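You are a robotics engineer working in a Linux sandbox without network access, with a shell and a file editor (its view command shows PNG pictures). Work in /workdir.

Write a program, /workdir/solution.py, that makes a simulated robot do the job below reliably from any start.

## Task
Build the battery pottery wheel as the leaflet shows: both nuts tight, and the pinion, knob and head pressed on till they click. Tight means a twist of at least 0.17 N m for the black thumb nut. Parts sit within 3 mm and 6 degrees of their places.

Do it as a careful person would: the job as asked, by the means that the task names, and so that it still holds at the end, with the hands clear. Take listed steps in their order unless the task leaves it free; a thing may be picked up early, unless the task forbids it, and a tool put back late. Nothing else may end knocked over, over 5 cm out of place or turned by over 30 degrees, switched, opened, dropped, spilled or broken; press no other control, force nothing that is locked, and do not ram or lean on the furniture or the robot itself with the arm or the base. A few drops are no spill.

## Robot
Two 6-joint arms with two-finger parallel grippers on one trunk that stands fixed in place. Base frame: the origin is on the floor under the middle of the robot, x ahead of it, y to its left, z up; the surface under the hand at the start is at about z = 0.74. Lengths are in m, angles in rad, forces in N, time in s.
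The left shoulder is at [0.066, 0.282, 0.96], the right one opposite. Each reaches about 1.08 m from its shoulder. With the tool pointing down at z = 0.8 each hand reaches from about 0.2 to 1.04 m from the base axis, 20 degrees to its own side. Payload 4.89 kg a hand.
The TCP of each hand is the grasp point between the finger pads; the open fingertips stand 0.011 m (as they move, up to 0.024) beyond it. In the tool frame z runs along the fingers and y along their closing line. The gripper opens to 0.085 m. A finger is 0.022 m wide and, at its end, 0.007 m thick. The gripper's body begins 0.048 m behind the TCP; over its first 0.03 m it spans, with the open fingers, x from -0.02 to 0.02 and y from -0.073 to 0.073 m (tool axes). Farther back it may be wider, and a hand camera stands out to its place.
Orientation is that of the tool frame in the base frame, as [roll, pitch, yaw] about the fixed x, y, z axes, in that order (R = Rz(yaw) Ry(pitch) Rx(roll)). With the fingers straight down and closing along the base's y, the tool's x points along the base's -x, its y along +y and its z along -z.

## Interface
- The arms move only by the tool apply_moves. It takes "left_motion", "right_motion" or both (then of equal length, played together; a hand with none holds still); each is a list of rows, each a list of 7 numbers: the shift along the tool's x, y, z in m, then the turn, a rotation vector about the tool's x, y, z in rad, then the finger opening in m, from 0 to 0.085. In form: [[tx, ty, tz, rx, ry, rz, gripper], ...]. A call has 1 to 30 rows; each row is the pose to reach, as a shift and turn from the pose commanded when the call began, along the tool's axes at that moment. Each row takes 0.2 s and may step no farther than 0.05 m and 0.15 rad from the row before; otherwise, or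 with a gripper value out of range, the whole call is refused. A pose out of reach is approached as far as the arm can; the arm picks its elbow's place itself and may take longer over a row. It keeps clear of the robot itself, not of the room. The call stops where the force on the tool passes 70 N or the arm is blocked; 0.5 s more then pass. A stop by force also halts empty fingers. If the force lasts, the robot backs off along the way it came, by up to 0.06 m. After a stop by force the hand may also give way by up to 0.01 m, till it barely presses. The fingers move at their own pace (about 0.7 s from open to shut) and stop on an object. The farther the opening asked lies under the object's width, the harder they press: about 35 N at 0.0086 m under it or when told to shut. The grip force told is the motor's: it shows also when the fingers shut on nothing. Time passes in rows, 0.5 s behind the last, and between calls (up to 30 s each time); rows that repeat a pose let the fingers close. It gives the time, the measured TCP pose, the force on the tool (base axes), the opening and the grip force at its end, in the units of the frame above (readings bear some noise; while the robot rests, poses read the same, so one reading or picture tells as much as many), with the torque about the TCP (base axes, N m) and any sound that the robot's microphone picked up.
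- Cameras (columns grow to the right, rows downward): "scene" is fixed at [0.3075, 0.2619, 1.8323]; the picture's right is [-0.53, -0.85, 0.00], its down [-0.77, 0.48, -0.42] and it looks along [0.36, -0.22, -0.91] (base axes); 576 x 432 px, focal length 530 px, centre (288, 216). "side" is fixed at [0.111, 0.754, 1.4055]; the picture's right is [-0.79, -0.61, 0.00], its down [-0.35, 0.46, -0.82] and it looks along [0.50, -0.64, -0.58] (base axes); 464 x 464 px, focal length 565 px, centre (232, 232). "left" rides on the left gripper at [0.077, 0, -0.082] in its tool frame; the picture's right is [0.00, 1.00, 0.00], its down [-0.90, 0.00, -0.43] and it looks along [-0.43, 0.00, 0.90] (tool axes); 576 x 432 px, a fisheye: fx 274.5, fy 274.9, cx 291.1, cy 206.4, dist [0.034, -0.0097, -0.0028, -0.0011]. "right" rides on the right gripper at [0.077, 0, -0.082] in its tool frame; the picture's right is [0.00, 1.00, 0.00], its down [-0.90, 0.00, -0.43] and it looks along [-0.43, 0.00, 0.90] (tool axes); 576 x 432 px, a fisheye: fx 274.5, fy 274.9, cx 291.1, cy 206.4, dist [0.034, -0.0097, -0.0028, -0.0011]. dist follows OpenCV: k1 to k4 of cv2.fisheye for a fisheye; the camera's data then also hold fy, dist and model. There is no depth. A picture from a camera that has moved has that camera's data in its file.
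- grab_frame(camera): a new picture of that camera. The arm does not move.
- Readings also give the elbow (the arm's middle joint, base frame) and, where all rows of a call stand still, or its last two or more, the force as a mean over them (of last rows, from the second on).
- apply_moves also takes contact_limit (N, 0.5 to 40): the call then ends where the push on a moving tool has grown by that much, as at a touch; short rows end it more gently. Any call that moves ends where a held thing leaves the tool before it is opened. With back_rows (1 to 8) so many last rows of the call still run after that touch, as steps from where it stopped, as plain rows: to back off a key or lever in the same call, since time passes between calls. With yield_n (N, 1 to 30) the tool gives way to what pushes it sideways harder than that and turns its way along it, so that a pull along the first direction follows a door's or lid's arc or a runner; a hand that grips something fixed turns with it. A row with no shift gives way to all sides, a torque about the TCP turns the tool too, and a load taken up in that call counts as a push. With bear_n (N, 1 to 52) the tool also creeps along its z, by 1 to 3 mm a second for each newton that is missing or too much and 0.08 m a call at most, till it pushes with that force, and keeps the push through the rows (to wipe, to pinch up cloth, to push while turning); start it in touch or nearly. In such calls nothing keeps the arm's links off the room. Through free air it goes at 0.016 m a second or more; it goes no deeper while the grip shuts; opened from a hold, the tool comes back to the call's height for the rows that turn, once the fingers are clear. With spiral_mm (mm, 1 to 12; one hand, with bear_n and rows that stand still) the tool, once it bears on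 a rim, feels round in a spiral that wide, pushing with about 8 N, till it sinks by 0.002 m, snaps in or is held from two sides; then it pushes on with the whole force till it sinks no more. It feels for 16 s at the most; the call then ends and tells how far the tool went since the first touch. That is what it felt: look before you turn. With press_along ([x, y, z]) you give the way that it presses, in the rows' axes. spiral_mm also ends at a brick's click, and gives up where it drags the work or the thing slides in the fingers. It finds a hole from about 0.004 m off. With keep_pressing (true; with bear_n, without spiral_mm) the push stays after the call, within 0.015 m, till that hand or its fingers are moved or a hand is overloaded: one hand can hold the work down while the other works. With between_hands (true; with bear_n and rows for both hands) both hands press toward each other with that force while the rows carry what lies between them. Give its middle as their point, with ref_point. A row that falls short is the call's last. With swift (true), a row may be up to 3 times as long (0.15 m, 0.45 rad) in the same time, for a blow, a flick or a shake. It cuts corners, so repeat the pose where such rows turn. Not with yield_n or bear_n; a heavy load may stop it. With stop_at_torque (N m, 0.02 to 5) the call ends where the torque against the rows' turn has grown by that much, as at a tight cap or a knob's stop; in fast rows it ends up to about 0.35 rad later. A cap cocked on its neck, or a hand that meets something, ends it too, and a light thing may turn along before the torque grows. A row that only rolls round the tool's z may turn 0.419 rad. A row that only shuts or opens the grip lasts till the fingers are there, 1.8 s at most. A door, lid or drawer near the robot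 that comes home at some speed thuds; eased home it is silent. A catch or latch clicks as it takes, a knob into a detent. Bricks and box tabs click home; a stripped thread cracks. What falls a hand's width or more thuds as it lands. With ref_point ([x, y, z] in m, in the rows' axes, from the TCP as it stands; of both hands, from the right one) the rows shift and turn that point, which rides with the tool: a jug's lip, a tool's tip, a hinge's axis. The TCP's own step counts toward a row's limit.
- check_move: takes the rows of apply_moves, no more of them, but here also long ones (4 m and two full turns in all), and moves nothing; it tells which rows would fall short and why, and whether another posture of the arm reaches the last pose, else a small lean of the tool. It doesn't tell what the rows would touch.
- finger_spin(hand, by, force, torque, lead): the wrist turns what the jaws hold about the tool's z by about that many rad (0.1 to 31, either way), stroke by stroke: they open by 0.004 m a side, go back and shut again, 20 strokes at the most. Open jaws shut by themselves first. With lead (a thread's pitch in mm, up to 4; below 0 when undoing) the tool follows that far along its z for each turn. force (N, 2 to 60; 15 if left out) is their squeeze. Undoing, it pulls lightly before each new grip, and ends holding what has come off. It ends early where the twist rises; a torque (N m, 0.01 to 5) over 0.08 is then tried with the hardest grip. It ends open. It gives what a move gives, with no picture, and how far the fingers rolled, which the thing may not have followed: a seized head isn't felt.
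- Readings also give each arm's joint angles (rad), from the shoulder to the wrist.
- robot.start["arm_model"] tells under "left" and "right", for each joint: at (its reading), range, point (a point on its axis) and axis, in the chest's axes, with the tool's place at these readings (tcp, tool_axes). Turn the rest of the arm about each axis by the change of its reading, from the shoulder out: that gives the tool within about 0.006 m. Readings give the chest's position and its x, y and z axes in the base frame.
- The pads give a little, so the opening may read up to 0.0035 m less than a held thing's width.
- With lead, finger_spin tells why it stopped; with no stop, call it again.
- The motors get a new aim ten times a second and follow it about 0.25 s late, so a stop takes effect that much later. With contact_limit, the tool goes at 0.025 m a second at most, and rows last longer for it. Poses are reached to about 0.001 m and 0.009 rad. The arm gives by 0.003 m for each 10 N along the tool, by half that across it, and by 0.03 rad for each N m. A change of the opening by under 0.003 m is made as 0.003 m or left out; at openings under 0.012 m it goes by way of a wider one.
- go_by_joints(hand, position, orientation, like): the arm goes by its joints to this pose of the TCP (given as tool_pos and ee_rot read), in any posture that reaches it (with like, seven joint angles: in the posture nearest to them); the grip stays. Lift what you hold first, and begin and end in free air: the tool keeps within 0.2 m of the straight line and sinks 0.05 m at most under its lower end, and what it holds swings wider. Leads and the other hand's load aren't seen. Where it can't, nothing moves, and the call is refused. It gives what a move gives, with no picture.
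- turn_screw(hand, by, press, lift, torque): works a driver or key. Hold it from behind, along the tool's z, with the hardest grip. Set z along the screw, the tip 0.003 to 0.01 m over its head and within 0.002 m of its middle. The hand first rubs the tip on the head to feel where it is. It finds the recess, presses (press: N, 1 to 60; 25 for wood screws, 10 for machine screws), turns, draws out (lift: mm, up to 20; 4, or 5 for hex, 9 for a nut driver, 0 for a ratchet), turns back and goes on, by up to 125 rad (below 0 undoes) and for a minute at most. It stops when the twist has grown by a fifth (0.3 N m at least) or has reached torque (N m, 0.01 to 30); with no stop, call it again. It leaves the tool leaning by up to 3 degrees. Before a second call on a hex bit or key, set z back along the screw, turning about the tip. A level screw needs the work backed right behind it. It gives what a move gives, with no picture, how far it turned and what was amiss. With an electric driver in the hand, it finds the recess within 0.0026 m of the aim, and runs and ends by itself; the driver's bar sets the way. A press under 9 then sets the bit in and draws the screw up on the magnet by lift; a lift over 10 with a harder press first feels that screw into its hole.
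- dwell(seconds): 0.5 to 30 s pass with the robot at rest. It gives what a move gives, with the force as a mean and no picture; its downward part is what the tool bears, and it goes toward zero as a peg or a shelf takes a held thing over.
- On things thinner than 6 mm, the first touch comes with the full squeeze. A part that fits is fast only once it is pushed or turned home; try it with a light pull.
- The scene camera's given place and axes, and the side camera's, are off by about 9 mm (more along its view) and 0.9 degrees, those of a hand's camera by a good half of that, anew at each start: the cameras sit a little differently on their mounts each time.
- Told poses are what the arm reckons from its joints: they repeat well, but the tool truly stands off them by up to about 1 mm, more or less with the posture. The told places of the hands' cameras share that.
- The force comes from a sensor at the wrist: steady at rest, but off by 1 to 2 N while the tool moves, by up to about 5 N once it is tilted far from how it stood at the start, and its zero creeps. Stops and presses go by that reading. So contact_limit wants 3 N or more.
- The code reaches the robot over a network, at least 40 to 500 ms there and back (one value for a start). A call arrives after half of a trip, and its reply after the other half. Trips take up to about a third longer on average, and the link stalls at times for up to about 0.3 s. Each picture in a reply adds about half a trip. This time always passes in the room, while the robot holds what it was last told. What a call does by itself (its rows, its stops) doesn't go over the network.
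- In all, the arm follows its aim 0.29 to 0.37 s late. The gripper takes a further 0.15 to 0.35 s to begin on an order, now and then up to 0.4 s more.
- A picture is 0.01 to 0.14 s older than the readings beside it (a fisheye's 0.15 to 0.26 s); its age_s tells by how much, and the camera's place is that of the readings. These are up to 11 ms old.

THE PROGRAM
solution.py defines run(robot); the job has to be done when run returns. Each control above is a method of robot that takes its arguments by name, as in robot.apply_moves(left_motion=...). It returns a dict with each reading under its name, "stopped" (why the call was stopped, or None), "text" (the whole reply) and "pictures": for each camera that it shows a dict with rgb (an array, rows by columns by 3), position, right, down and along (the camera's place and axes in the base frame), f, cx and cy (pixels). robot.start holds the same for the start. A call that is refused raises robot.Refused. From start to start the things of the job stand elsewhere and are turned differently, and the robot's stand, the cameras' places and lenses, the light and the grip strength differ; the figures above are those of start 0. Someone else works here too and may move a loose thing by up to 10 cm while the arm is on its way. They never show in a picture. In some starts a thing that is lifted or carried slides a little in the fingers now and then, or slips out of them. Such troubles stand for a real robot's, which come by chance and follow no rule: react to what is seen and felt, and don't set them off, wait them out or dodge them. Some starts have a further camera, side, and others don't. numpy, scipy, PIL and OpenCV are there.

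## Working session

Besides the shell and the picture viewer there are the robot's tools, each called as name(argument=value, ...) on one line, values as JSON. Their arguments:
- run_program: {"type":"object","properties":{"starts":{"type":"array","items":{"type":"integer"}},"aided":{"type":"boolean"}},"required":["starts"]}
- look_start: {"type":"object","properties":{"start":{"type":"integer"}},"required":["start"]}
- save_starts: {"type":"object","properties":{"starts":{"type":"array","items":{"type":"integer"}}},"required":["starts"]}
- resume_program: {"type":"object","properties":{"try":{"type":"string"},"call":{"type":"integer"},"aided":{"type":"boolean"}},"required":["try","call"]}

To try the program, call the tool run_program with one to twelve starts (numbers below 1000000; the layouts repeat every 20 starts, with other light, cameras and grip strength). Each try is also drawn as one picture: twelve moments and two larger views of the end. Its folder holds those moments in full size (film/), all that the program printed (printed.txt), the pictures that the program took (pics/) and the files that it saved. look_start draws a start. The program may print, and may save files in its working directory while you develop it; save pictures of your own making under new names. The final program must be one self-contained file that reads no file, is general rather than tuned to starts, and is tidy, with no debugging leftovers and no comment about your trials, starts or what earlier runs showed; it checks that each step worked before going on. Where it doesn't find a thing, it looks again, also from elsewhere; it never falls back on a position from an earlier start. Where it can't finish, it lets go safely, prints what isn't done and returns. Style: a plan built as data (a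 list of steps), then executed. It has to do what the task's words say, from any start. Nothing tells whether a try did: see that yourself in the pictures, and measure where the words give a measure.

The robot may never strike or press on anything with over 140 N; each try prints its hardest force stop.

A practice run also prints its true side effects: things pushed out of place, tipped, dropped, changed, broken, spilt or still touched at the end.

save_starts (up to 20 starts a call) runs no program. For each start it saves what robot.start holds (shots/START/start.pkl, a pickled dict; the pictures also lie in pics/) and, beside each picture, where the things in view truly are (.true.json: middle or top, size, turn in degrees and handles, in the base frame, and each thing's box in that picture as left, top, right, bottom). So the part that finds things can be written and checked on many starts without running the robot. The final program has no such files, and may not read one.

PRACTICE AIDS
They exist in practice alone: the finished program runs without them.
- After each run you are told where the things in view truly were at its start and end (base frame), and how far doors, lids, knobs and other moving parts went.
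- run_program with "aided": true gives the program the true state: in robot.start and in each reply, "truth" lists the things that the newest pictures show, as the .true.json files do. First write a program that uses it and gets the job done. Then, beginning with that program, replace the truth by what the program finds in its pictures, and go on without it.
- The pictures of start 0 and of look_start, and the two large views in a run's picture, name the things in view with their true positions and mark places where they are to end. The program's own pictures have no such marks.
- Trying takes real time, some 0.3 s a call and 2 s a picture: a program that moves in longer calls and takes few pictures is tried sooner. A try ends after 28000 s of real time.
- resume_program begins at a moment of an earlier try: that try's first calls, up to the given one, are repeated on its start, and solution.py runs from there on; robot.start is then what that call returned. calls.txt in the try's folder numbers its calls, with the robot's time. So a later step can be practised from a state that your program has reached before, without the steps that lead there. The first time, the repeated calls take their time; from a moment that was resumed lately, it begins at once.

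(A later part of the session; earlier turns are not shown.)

```bash
cd /workdir; wc -l dev/src/*; cat dev/src/70_builder*
```

```text
  259 dev/src/10_geometry.py
  180 dev/src/20_parts.py
  190 dev/src/30_vision.py
  269 dev/src/40_finding.py
  197 dev/src/50_hand.py
  153 dev/src/60_planning.py
  161 dev/src/65_bench.py
  515 dev/src/70_builder.py
 1924 total
# ---------------------------------------------------------------- doing the job

TRIES = 16
CARRY_HEIGHT = 0.08         # over the table; clears every loose part
PUSH_FIT = 22               # N; with much more, a part slides in the fingers
SIDEWAYS_GIVE = 0.2 * MM    # of a held part, for each N
MOST_SAG = 5.4 * DEG        # of the guide arm
NUT_TORQUE = 0.24
NUT_RUN = 38                # rad that a nut turns from the top of its stud until it is tight


class Builder:
    def __init__(self, robot):
        self.robot = robot
        self.hands = [Hand(robot, name) for name in ('left', 'right')]
        self.bench = Bench()
        self.setbacks = 0       # in the present step

    # Moving about.

    def travel(self, hand, target):
        """Goes to a pose by the lowest way that is clear, with the other hand out of the way."""
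        for other in self.hands:
            if other is not hand and target is not hand.rest and apart(other.pose, other.rest) > 0.02:
                self.travel(other, other.rest)
        points, ends, opening = self.bench.points(), (hand.pose, target), max(hand.opening, hand.width)
        leaning = max(pose[2, 2] for pose in ends) > -np.cos(20 * DEG)

        def way_at(height):
            corners = [raised(pose, height - pose[2, 3]) for pose in ends]
            corners[1:1] = [plumb(corner) for corner in corners if leaning]
            corners = [hand.nearest_reached(corner) for corner in corners]
            legs = [hand.between(a, b, 0.015) for a, b in zip(corners, corners[1:])]
            return corners, sum(legs, corners[:1])

        def underside(pose):
            under_load = over_table(hand.load.part.bounds, pose @ hand.load.held) if hand.load else 1
            return min(over_table(gripper(opening) + CAMERA_AND_WRIST, pose), under_load)

        lowest, best = max(pose[2, 3] for pose in ends), (-np.inf, None)
        if leaning or apart(*ends) > 0.015:
            lowest += max(0, CARRY_HEIGHT - min(map(underside, way_at(lowest)[1])))
        for height in lowest + np.arange(0, 0.2, 0.02):
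            corners, way = way_at(height)
            best = max(best, (min(hand.free_room(pose, points) for pose in way), corners), key=lambda choice: choice[0])
            if best[0] > 15 * MM:
                break
        stops = [*best[1], target]
        hand.go(*[stop for stop, before in zip(stops, [hand.pose] + stops) if norm(stop - before) > 1e-6] or [target],
                step=0.028 if hand.load else 0.047)

    def look_from(self, hand, pose):
        """A view from a pose, or from as near to it as the hand can safely come."""
        points, pose = self.bench.points(), hand.nearest_reached(pose)
        while hand.free_room(pose, points) < (8 if hand.load else 15) * MM and pose[2, 3] < TABLE + 0.35:
            pose = hand.nearest_reached(raised(pose, 0.01))
        self.travel(hand, pose)
        return hand.look()

    # Looking.

    def sweep(self, hand, shift=0.0):
        """Views of a hand's half of the table from high up."""
        hand.opening = WIDE_OPEN
        return [self.look_from(hand, frame((x - shift, (y - 2 * shift) * hand.side, 1.04), tool_axes(5 * shift)))
                for x, y in ((0.57, 0.4), (0.78, 0.4), (0.78, 0.12), (0.57, 0.12))]

    def inspect(self, point, distance):
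        """Views of a point from three sides."""
        hand = min(self.hands,
                   key=lambda hand: norm(hand.shoulder - point) + 0.1 * (apart(hand.pose, hand.rest) < 0.02))
        hand.opening = WIDE_OPEN
        return [self.look_from(hand, backed(frame(point, tool_axes(hand.outward(point) + turn * DEG)), distance))
                for turn in (-85, 0, 85)]

    def calibrate(self, hand, views):
        """Finds how the hand's camera sits on its mount, with further views of the chassis from three sides."""
        middle = raised(self.bench.loose[CHASSIS], 15 * MM)[:3, 3]
        for turn, lean in ((-75, -10), (0, 20), (75, 0)):
            axes = tool_axes(hand.outward(middle) + turn * DEG, lean * DEG)
            views.append(self.look_from(hand, frame(middle - axes @ [-0.018, 0, 0.117], axes)))
        pose, support = fit(views, [(CHASSIS.solids, self.bench.loose[CHASSIS])], [0.01, 0.01, MM, 0, 0, 0.1],
                            reaches=(10, 8, 6, 4, 3, 2, 1.5, 1, 1), mount_spread=[0.005, 0.005, 0.01] + [0.012] * 3)
        note('calibrated', hand.name, support, inv(views[0].told) @ views[0].pose, pose[2, 3] - TABLE)
        if support < 0.4:
            raise Trouble('the chassis did not stay where it was seen')
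        error = pose[2, 3] - TABLE
        hand.mount, hand.height_error = inv(views[0].told) @ views[0].pose, hand.height_error + error
        hand.pose, self.bench.loose[CHASSIS] = raised(hand.pose, -error), raised(pose, -error)
        for view in views:
            view.pose = raised(view.pose, -error)

    def survey(self):
        """Calibrates both cameras and finds everything on the table."""
        bench, views = self.bench, []
        for hand in self.hands:
            for attempt in range(3):
                own = self.sweep(hand, 0.03 * attempt)
                bench.table = table_outline(views + own)
                bench.loose.pop(CHASSIS, None)
                bench.find_standing(own, [part for part in (CHASSIS, LEAFLET) if part not in bench.loose])
                if CHASSIS in bench.loose and self.attempt(self.calibrate, hand, own):
                    break
            else:
                raise Hopeless('the chassis was not found')
            views += own
        bench.table = table_outline(views)
        bench.loose.pop(LEAFLET, None)
        bench.find_standing(views, [LEAFLET])
        for _ in range(2):
            bench.find_standing(views, bench.missing())
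        self.attempt(self.track_down, views)

    def hunt(self, views, near):
        """Takes a close look at each trace of a missing part that the views show."""
        bench = self.bench
        if CHASSIS not in bench.loose:
            bench.find_standing(views, [CHASSIS])
        for part in bench.missing() if CHASSIS in bench.loose else ():
            for rating, pose in bench.traces(views, part, 3, near, 0.2)[:2] if part not in bench.loose else ():
                if rating > LIKELY / 3 and part not in bench.loose:
                    point = carry(pose, part.core)
                    bench.identify(self.inspect(point, 0.085 + part.radius), part, point[:2])
                    bench.enter([(rating, pose, part)], 2 * LIKELY)

    def track_down(self, views, near=None):
        """Looks for what is missing, and for what the views show to have left its place."""
        self.hunt(views, near)
        if self.bench.forget_gone(views):
            self.hunt(views, near)

    def search(self, wanted):
        """Looks all over the table and on the wheel, from several places if need be, for the wanted things."""
        bench = self.bench
        for attempt in range(4):
            if not set(wanted) & set(bench.missing()):
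                return
            if attempt == 1 and CHASSIS in bench.loose:
                middle = bench.loose[CHASSIS][:3, 3]
                self.track_down(self.inspect(middle, 0.17), middle[:2])
            else:
                self.track_down([view for hand in self.hands for view in self.sweep(hand, 0.02 * attempt)])
        for part in set(wanted) & set(bench.missing()):
            raise Hopeless(f'the {part.name} was not found')

    # Handling.

    def take(self, part, way):
        """Looks at a part from close by, grips it and measures how it sits in the fingers."""
        bench, hand, known = self.bench, way.hand, self.bench.loose[part]
        hand.opening = way.width + way.play
        self.travel(hand, hand.nearest_reached(clear_of(part, known, way.pick, way.width)))
        view = hand.look()
        rating, pose = (bench.sight([view], part, 0.005, reaches=WIDE_REACHES) if standing(known)
                        else bench.sight([view], part, MM))
        note('see ' + part.name, rating, inv(known) @ pose, show=(view, part, pose))
        if rating < (SURE if standing(known) else LIKELY) / 2 ** self.setbacks:
            raise Lost(part, bench.loose.pop(part))
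        turns = part.keyed or not standing(known)
        grip = (pose @ inv(known) if turns else frame((pose - known)[:3, 3])) @ way.pick
        del bench.loose[part]
        hand.move(backed(clear_of(part, pose, grip, way.width), -HOVER / 2), grip, contact_limit=6)
        if norm((hand.measured - grip)[:3, 3]) > 2.5 * MM:
            raise Lost(part, pose)
        hand.set_opening(0)
        if abs(hand.width - way.width) > 3.5 * MM:
            raise Lost(part, pose)
        view = hand.look()
        pose = fit([view], [(part.solids, pose)], freedom(part, pose, MM, 0.03), bench.around(part, pose))[0]
        hand.load = Load(part, inv(hand.pose) @ pose, hand.width, grip if standing(known) else way.place)
        note('held', 0.0, hand.width, hand.load.held, show=(view, part, pose))

    def release(self, hand):
        load, hand.load = hand.load, None
        hand.set_opening(load.width + FINGER_ROOM)
        hand.withdraw(clear_of(load.part, hand.measured @ load.held, hand.measured, load.width))

    def put_down(self, hand):
        """Puts the held part on the table."""
        load = hand.load
        self.travel(hand, hand.nearest_reached(raised(load.place, 25 * MM)))
        hand.move(raised(load.place, 15 * MM), raised(load.place, -10 * MM), contact_limit=5)
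        pose = hand.measured @ load.held
        note('put down', pose[:3, 3] * 1000, float(lean_of(pose) / DEG))
        self.release(hand)
        if lean_of(pose) > 12 * DEG or load.skewed:
            raise Lost(load.part, pose)
        self.bench.loose[load.part] = upright(*pose[:2, 3], TABLE, yaw_of(pose))

    def follow_slide(self, hand, view):
        """Measures whether the held part has slid down in the fingers, and allows for that."""
        part, pose = hand.load.part, hand.pose @ hand.load.held
        others = self.bench.around(part, pose)
        colour_match(view, part, pose, others)
        fits = [fit([view], [(part.solids, raised(pose, -slide * MM))], [0, 0, 0.003, 0, 0, 0], others)
                for slide in (0, 3, 6)]
        found, support = max(fits, key=lambda result: result[1])
        note('load', *[x for f, s in fits for x in (s, (f[2, 3] - pose[2, 3]) * 1000)], show=(view, part, found))
        if found[2, 3] < pose[2, 3] - 1.5 * MM and support > 0.12:
            hand.load.held = inv(hand.pose) @ found

    # Putting a part in.

    def way_to_seat(self, step, source):
        points, seat = self.bench.points([step.part]), self.bench.seat(step)
        return cheapest(upright_way(hand, step.part, source, seat, step.rise, lean, points)
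                        for hand in self.hands for lean in step.leans)

    def line_up(self, hand, step, place):
        """Brings the held part over its seat; gives the seat as it is measured from there."""
        bench, load, views = self.bench, hand.load, []
        for aside in (step.part.radius + 5 * MM, 0):
            over = raised(bench.seat(step, place @ load.held), step.rise) @ inv(load.held)
            if aside:
                views.append(self.look_from(hand, frame(-aside * plumb(over)[:3, 0]) @ raised(over, 15 * MM)))
            else:
                self.travel(hand, hand.nearest_reached(over))
                views.append(hand.look())
            self.follow_slide(hand, views[-1])
            views[-1].screens.append((step.part.solids, hand.pose @ load.held))
            if step.part is not COVER or views[-1].shows(carry(bench.loose[CHASSIS], CHASSIS.cloud)).mean() > 0.25:
                bench.check_wheel(views)
        if step.onto is not CHASSIS:
            pose = bench.pose_of(step.onto)
            spread = freedom(step.onto, pose, 0.3 * MM, 0.005)
            pose = fit(views, [(step.onto.solids, pose)], spread, bench.around(step.onto, pose))[0]
            note('onto', inv(bench.pose_of(step.onto)) @ pose)
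            bench.mounted[step.onto] = inv(bench.loose[CHASSIS]) @ pose
        seat = bench.seat(step, hand.pose @ load.held)
        hand.move(raised(seat, step.rise - GAP / 2) @ inv(load.held), contact_limit=8)
        return seat

    def lower(self, hand, step, seat):
        """Lowers the held part onto its seat and, if it catches on something, works it in."""
        def height():
            return (hand.measured @ hand.load.held)[2, 3] - seat[2, 3]

        def press(force, **options):
            hand.bear([hand.pose] * (6 if force > 12 else 4), force, **options)

        def twist():
            reach = 2 * DEG if part.keyed else (part.period or 30) * DEG / 2
            axis = frame(seat[:3, 3])
            hand.bear([axis @ upright(0, 0, 0, share * reach) @ inv(axis) @ hand.pose
                       for share in (0.5, 1, 0.5, 0, -0.5, -1, -0.5, 0)], 6)

        part = step.part
        if not hand.move(raised(seat, -6 * MM) @ inv(hand.load.held), contact_limit=8, step=3 * MM):
            raise Trouble(f'the {part.name} met nothing in its place')
        note('down', inv(seat) @ hand.measured @ hand.load.held)
        if step.finish == 'tighten' and height() < 3 * MM:      # a nut meets the thread only the right way up
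            hand.withdraw(raised(hand.measured, step.rise - height()))
            hand.load.held = part.overturned(hand.load.held)
            raise Trouble(f'the {part.name} is upside down')
        remedies = [lambda: press(12), lambda: self.follow_slide(hand, hand.look()), twist,
                    lambda: press(PUSH_FIT if step.finish == 'click' else 12), lambda: press(12, spiral_mm=3)]
        for remedy in remedies:
            if height() > step.slack:
                remedy()
                note('felt', inv(seat) @ hand.measured @ hand.load.held, hand.heard)
        if height() > (step.rise - GAP - 2 * MM if step.finish == 'click' else step.slack):
            hand.withdraw(raised(hand.measured, step.rise - height()))
            raise Trouble(f'the {part.name} did not go in')

    def snug_up(self, hand, step, seat, idle):
        """Slides the held part across its play toward the head, then eases off to the force felt in free air."""
        shift = rot([0, 0, yaw_of(self.bench.loose[CHASSIS]) + TOWARD_HEAD * DEG]) @ (step.snug * MM, 0, 0)
        afloat = raised(seat, 1.5 * MM) @ inv(hand.load.held)
        hand.move(afloat, frame(shift) @ afloat)
        note('pushed', hand.force - idle)
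        shift[:2] += SIDEWAYS_GIVE * (hand.force - idle)[:2]
        hand.move(frame(shift) @ afloat, frame(shift) @ raised(afloat, -2.5 * MM), contact_limit=4, step=MM)
        note('snug', inv(seat) @ hand.measured @ hand.load.held, hand.force - idle)

    def check_sag(self, step):
        """Measures from three sides how far the arm sags; if too far, takes it off to have its post set again."""
        bench, part = self.bench, step.part
        pose = bench.loose[part] @ frame((MM, 0, MM), rot([0, MOST_SAG, 0]))
        views = self.inspect(carry(pose, part.middle), 0.12)
        spread = np.repeat([0.003, 0.1], 3)
        rating, pose = rate(views, part, pose, spread, bench.around(part, pose), reaches=WIDE_REACHES)
        note('sag', rating, float(lean_of(pose) / DEG), inv(bench.seat(step)) @ pose, __import__('exp').tilts(), show=(views[1], part, pose))
        if rating < LIKELY or not bench.lined_up(step, pose, 6 * MM, 2 * MOST_SAG):
            raise Lost(part, bench.loose.pop(part))
        bench.loose[part] = pose
        if lean_of(pose) > MOST_SAG and self.setbacks < 4:
            self.restand(step, False)
            bench.unmount(step.onto)
            raise Trouble(f'the {part.name} sags')
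        if lean_of(pose) > MOST_SAG:
            print(f'The {part.name} still sags by {lean_of(pose) / DEG:.0f} degrees.')
        bench.mounted[part] = inv(bench.loose[CHASSIS]) @ bench.loose.pop(part)

    def click(self, hand, part, seat):
        """Presses a part on until it clicks: in the grip, and if that slips, with the fingertips."""
        if 'snap' not in hand.heard:
            hand.bear([hand.pose] * 6, PUSH_FIT)
        note('pressed', hand.heard)
        self.release(hand)
        if 'snap' not in hand.heard:
            axes = hand.pose[:3, :3]
            corner = (-11 * MM * np.sign(np.round(axes[2, 0], 1)), 0, tip_reach(0))
            touch = frame(carry(seat, (0, 0, part.height)) - axes @ corner, axes)
            hand.set_opening(0)
            hand.move(raised(touch, 10 * MM), raised(touch, -3 * MM), contact_limit=6)
            for force in (20, 30, 40):
                if 'snap' not in hand.heard:
                    hand.bear([hand.pose] * 6, force)
                    note('pressed', force, hand.heard)
            hand.withdraw(raised(touch, HOVER))
            hand.set_opening(part.handles[0].width * MM + FINGER_ROOM)
        if 'snap' not in hand.heard:
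            raise Lost(part, seat)

    def spin(self, hand, turn):
        """Turns a nut by the fingers; gives how far they rolled."""
        hand.read(self.robot.finger_spin(hand=hand.name, by=turn, force=20, lead=float(np.sign(turn)),
                                         torque=NUT_TORQUE if turn > 0 else 2 * NUT_TORQUE))
        hand.pose = hand.measured
        note('spun', hand.reply['fingers rolled'], hand.reply['stopped'], hand.width, hand.reply[f'{hand.name}_finger_force'])
        return abs(float(hand.reply['fingers rolled']))

    def tighten(self, hand, part, seat):
        """Runs a nut down its stud and tightens it."""
        width, hand.load, rolled = hand.load.width, None, 0
        while rolled < 2 * NUT_RUN:
            rolled += self.spin(hand, 25)
            if hand.reply['stopped']:
                break
        tight = 'torque asked for' in hand.reply['text'] and rolled > 0.65 * NUT_RUN
        hand.opening = hand.width
        hand.withdraw(clear_of(part, seat, hand.pose, width))
        if not tight:
            raise Lost(part, seat)

    def unscrew(self, hand):
        """Takes the gripped nut off its stud."""
        load, hand.load = hand.load, None
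        for _ in range(4):
            self.spin(hand, -25)
            if hand.width < load.width + 2 * MM:
                hand.load = load
                return
        hand.opening = hand.width
        raise Hopeless('a nut is stuck on its stud')

    def finish(self, hand, step, seat):
        """Takes the held part from over its seat into it, lets go and checks that it is there."""
        bench, part = self.bench, step.part
        hand.heard, idle = '', hand.force
        self.lower(hand, step, seat)
        if step.snug:
            self.snug_up(hand, step, seat, idle)
        if step.finish == 'set':
            self.release(hand)
        else:
            {'click': self.click, 'tighten': self.tighten}[step.finish](hand, part, seat)
        if part is GUIDE_ARM:
            bench.loose[part] = seat
            return self.check_sag(step)
        view = hand.look()
        bench.mounted[part] = inv(bench.loose[CHASSIS]) @ seat
        if not bench.sight_wheel([view]):
            if step.finish == 'set':
                del bench.mounted[part]
            raise Lost(CHASSIS, bench.loose.pop(CHASSIS))
        rating, pose = bench.sight([view], part, 0.002)
        others = bench.around(part, pose)
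        support = fit([view], [(part.solids, pose)], freedom(part, pose, 0.002), others, reaches=(1,))[1]
        note('placed', rating, support, inv(bench.pose_of(part)) @ pose, show=(view, part, pose))
        if (rating > LIKELY / 2 or support > 0.25) and bench.lined_up(step, pose, 2.5 * MM, DEG):
            bench.mounted[part] = inv(bench.loose[CHASSIS]) @ pose
        elif step.finish == 'set':
            del bench.mounted[part]
            raise Lost(part, seat)

    def restand(self, step, on_stud):
        """Stands a part up at a place from which a hand can take it to its seat."""
        bench, part = self.bench, step.part
        source, points = bench.loose[part], bench.points([part])

        def suits(pose):
            if lean_of(pose) < part.rights * DEG + 0.01:
                return self.way_to_seat(step, upright(*pose[:2, 3], TABLE, yaw_of(pose))).cost < np.inf
            return any(grip_cost(hand, pose @ hold, width, 0.04, points) < np.inf
                       for width, hold in righting_holds(part, tuple(pose[2, :3].round(3))) for hand in self.hands)

        choices = ([(0, part.handles[0].width * MM, hold) for hold in grips(part, np.eye(4), 0)] if on_stud
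                   else holds(part, source))
        way = way_to_table(self.hands, part, source, choices, bench.spots(part, source), points, suits)
        if way.cost == np.inf:
            raise Hopeless(f'no hand can take the {part.name} to its place')
        note('relay', part.name, way.hand.name, way.width, way.play, np.degrees(np.arccos(-way.pick[2, 2])), np.degrees(np.arccos(-way.place[2, 2])), way.place[:3, 3] * 1000)
        self.take(part, way)
        way.hand.load.place = way.place
        if on_stud:
            self.unscrew(way.hand)
        self.put_down(way.hand)

    def pull_wheel(self, seat):
        """Draws the wheel a little nearer, by the cover's boss or by a pillar."""
        bench, chassis = self.bench, self.bench.loose[CHASSIS]
        handles = ([(COVER, bench.pose_of(COVER))] if COVER in bench.mounted else
                   [(PILLAR, chassis @ frame((x * MM, y * MM, 0))) for x, y in STUDS])
        others, points = bench.points([CHASSIS, *bench.mounted]), bench.points([COVER] * (COVER in bench.mounted))
        hand = min(self.hands, key=lambda hand: norm(hand.shoulder - seat[:3, 3]))
        for turn in (0, 25, -25, 50, -50):
            shift = frame(rot([0, 0, hand.outward(seat[:3, 3]) + turn * DEG]) @ (-0.03, 0, 0))
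            way = cheapest(upright_way(hand, part, pose, pose, 0, lean, points)
                           for part, pose in handles for lean in LEANS)
            if way.cost < np.inf and clearance(CHASSIS.bounds, shift @ chassis, others) > 4 * MM:
                hand.opening = way.width + FINGER_ROOM
                self.travel(hand, hand.nearest_reached(backed(way.pick, 0.055)))
                bench.check_wheel([hand.look()])
                grip = bench.loose[CHASSIS] @ inv(chassis) @ way.pick
                hand.go(backed(grip, 0.045), grip, contact_limit=6)
                hand.set_opening(0)
                hand.move(shift @ grip, contact_limit=15)
                bench.loose[CHASSIS] = frame((*(hand.measured - grip)[:2, 3], 0)) @ bench.loose[CHASSIS]
                hand.set_opening(way.width + FINGER_ROOM)
                hand.withdraw(backed(hand.pose, 0.055))
                bench.check_wheel([hand.look()])
                return
        raise Hopeless('the wheel stands out of reach')

    def advance(self, step):
        """Does whatever comes next toward a step."""
        bench, part = self.bench, step.part
        self.search([CHASSIS, part])
        source = bench.loose[part]
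        seat = bench.seat(step, source)
        height = source[2, 3] - seat[2, 3]
        entered = bench.lined_up(step, source, 4 * MM, 20 * DEG) and -4 * MM < height < step.rise
        if entered:
            bench.loose[part] = raised(seat, height)
        there = self.way_to_seat(step, seat)
        drops_in = entered and step.finish == 'set' and not step.snug
        if drops_in and height < step.slack and bench.lined_up(step, source, 2.5 * MM, MOST_SAG):
            del bench.loose[part]
            bench.mounted[part] = inv(bench.loose[CHASSIS]) @ seat
        elif there.cost == np.inf:
            self.pull_wheel(seat)
        elif entered and step.finish == 'click' or drops_in and self.setbacks % 2:
            there.pick = raised(there.place, height)
            self.take(part, there)
            self.finish(there.hand, step, seat)
        elif not standing(source) or (way := self.way_to_seat(step, source)).cost == np.inf:
            self.restand(step, entered and step.finish == 'tighten')
        else:
            if part is COVER:       # once it is held, it hides the wheel
                bench.check_wheel([self.look_from(way.hand, raised(way.place, step.rise))])
            note('way', part.name, way.hand.name, way.cost, np.arccos(-way.pick[2, 2]))
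            self.take(part, way)
            self.finish(way.hand, step, self.line_up(way.hand, step, way.place))

    # Troubles.

    def free_hands(self):
        """Puts down what the hands hold and draws them back from the work."""
        for hand in self.hands:
            if hand.load:
                self.put_down(hand)
            elif hand.opening == 0 or hand.pose[2, 3] < TABLE + 0.15:
                hand.set_opening(max(hand.opening, hand.width + FINGER_ROOM))
                hand.withdraw(backed(hand.measured, 0.05))

    def attempt(self, action, *arguments):
        """Tries an action. After a trouble, frees the hands and looks for what went astray."""
        troubles = []
        while len(troubles) < 4:
            try:
                if not troubles:
                    action(*arguments)
                    return True
                self.free_hands()
                for lost in [trouble for trouble in troubles if isinstance(trouble, Lost)][-1:]:
                    self.bench.last_seen[lost.part], near = lost.pose, lost.pose[:2, 3]
                    self.track_down(self.inspect(np.array([*near, TABLE]), 0.2), near)
                return False
            except Trouble as trouble:
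                note('TROUBLE', trouble)
                troubles.append(trouble)
        raise Hopeless(str(troubles[-1]))

    def carry_out(self, step):
        self.setbacks = 0
        for _ in range(TRIES):
            due = step if step.onto in (CHASSIS, *self.bench.mounted) else STEP_OF[step.onto]
            self.setbacks += not self.attempt(self.advance, due)
            if step.part in self.bench.mounted:
                return
        raise Hopeless(f'the {step.part.name} could not be put in')

    def stand_back(self):
        try:
            self.free_hands()
            for hand in self.hands:
                self.travel(hand, hand.rest)
        except (Trouble, self.robot.Refused) as reason:
            print(f'The hands could not be cleared: {reason}')


def run(robot):
    builder = Builder(robot)
    try:
        builder.survey()
        for step in PLAN:
            builder.carry_out(step)
    except Exception as reason:     # whatever it was, the hands must let go
        note('STOP', repr(reason), __import__('traceback').format_exc()[-60:], open('trace.txt', 'w').write(__import__('traceback').format_exc()))
        left = [step.part.name for step in PLAN if step.part not in builder.bench.mounted]
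        print(f'Stopped: {reason}. Not put in: {", ".join(left)}.')
    else:
        print('The pottery wheel is built.')
    builder.stand_back()
```

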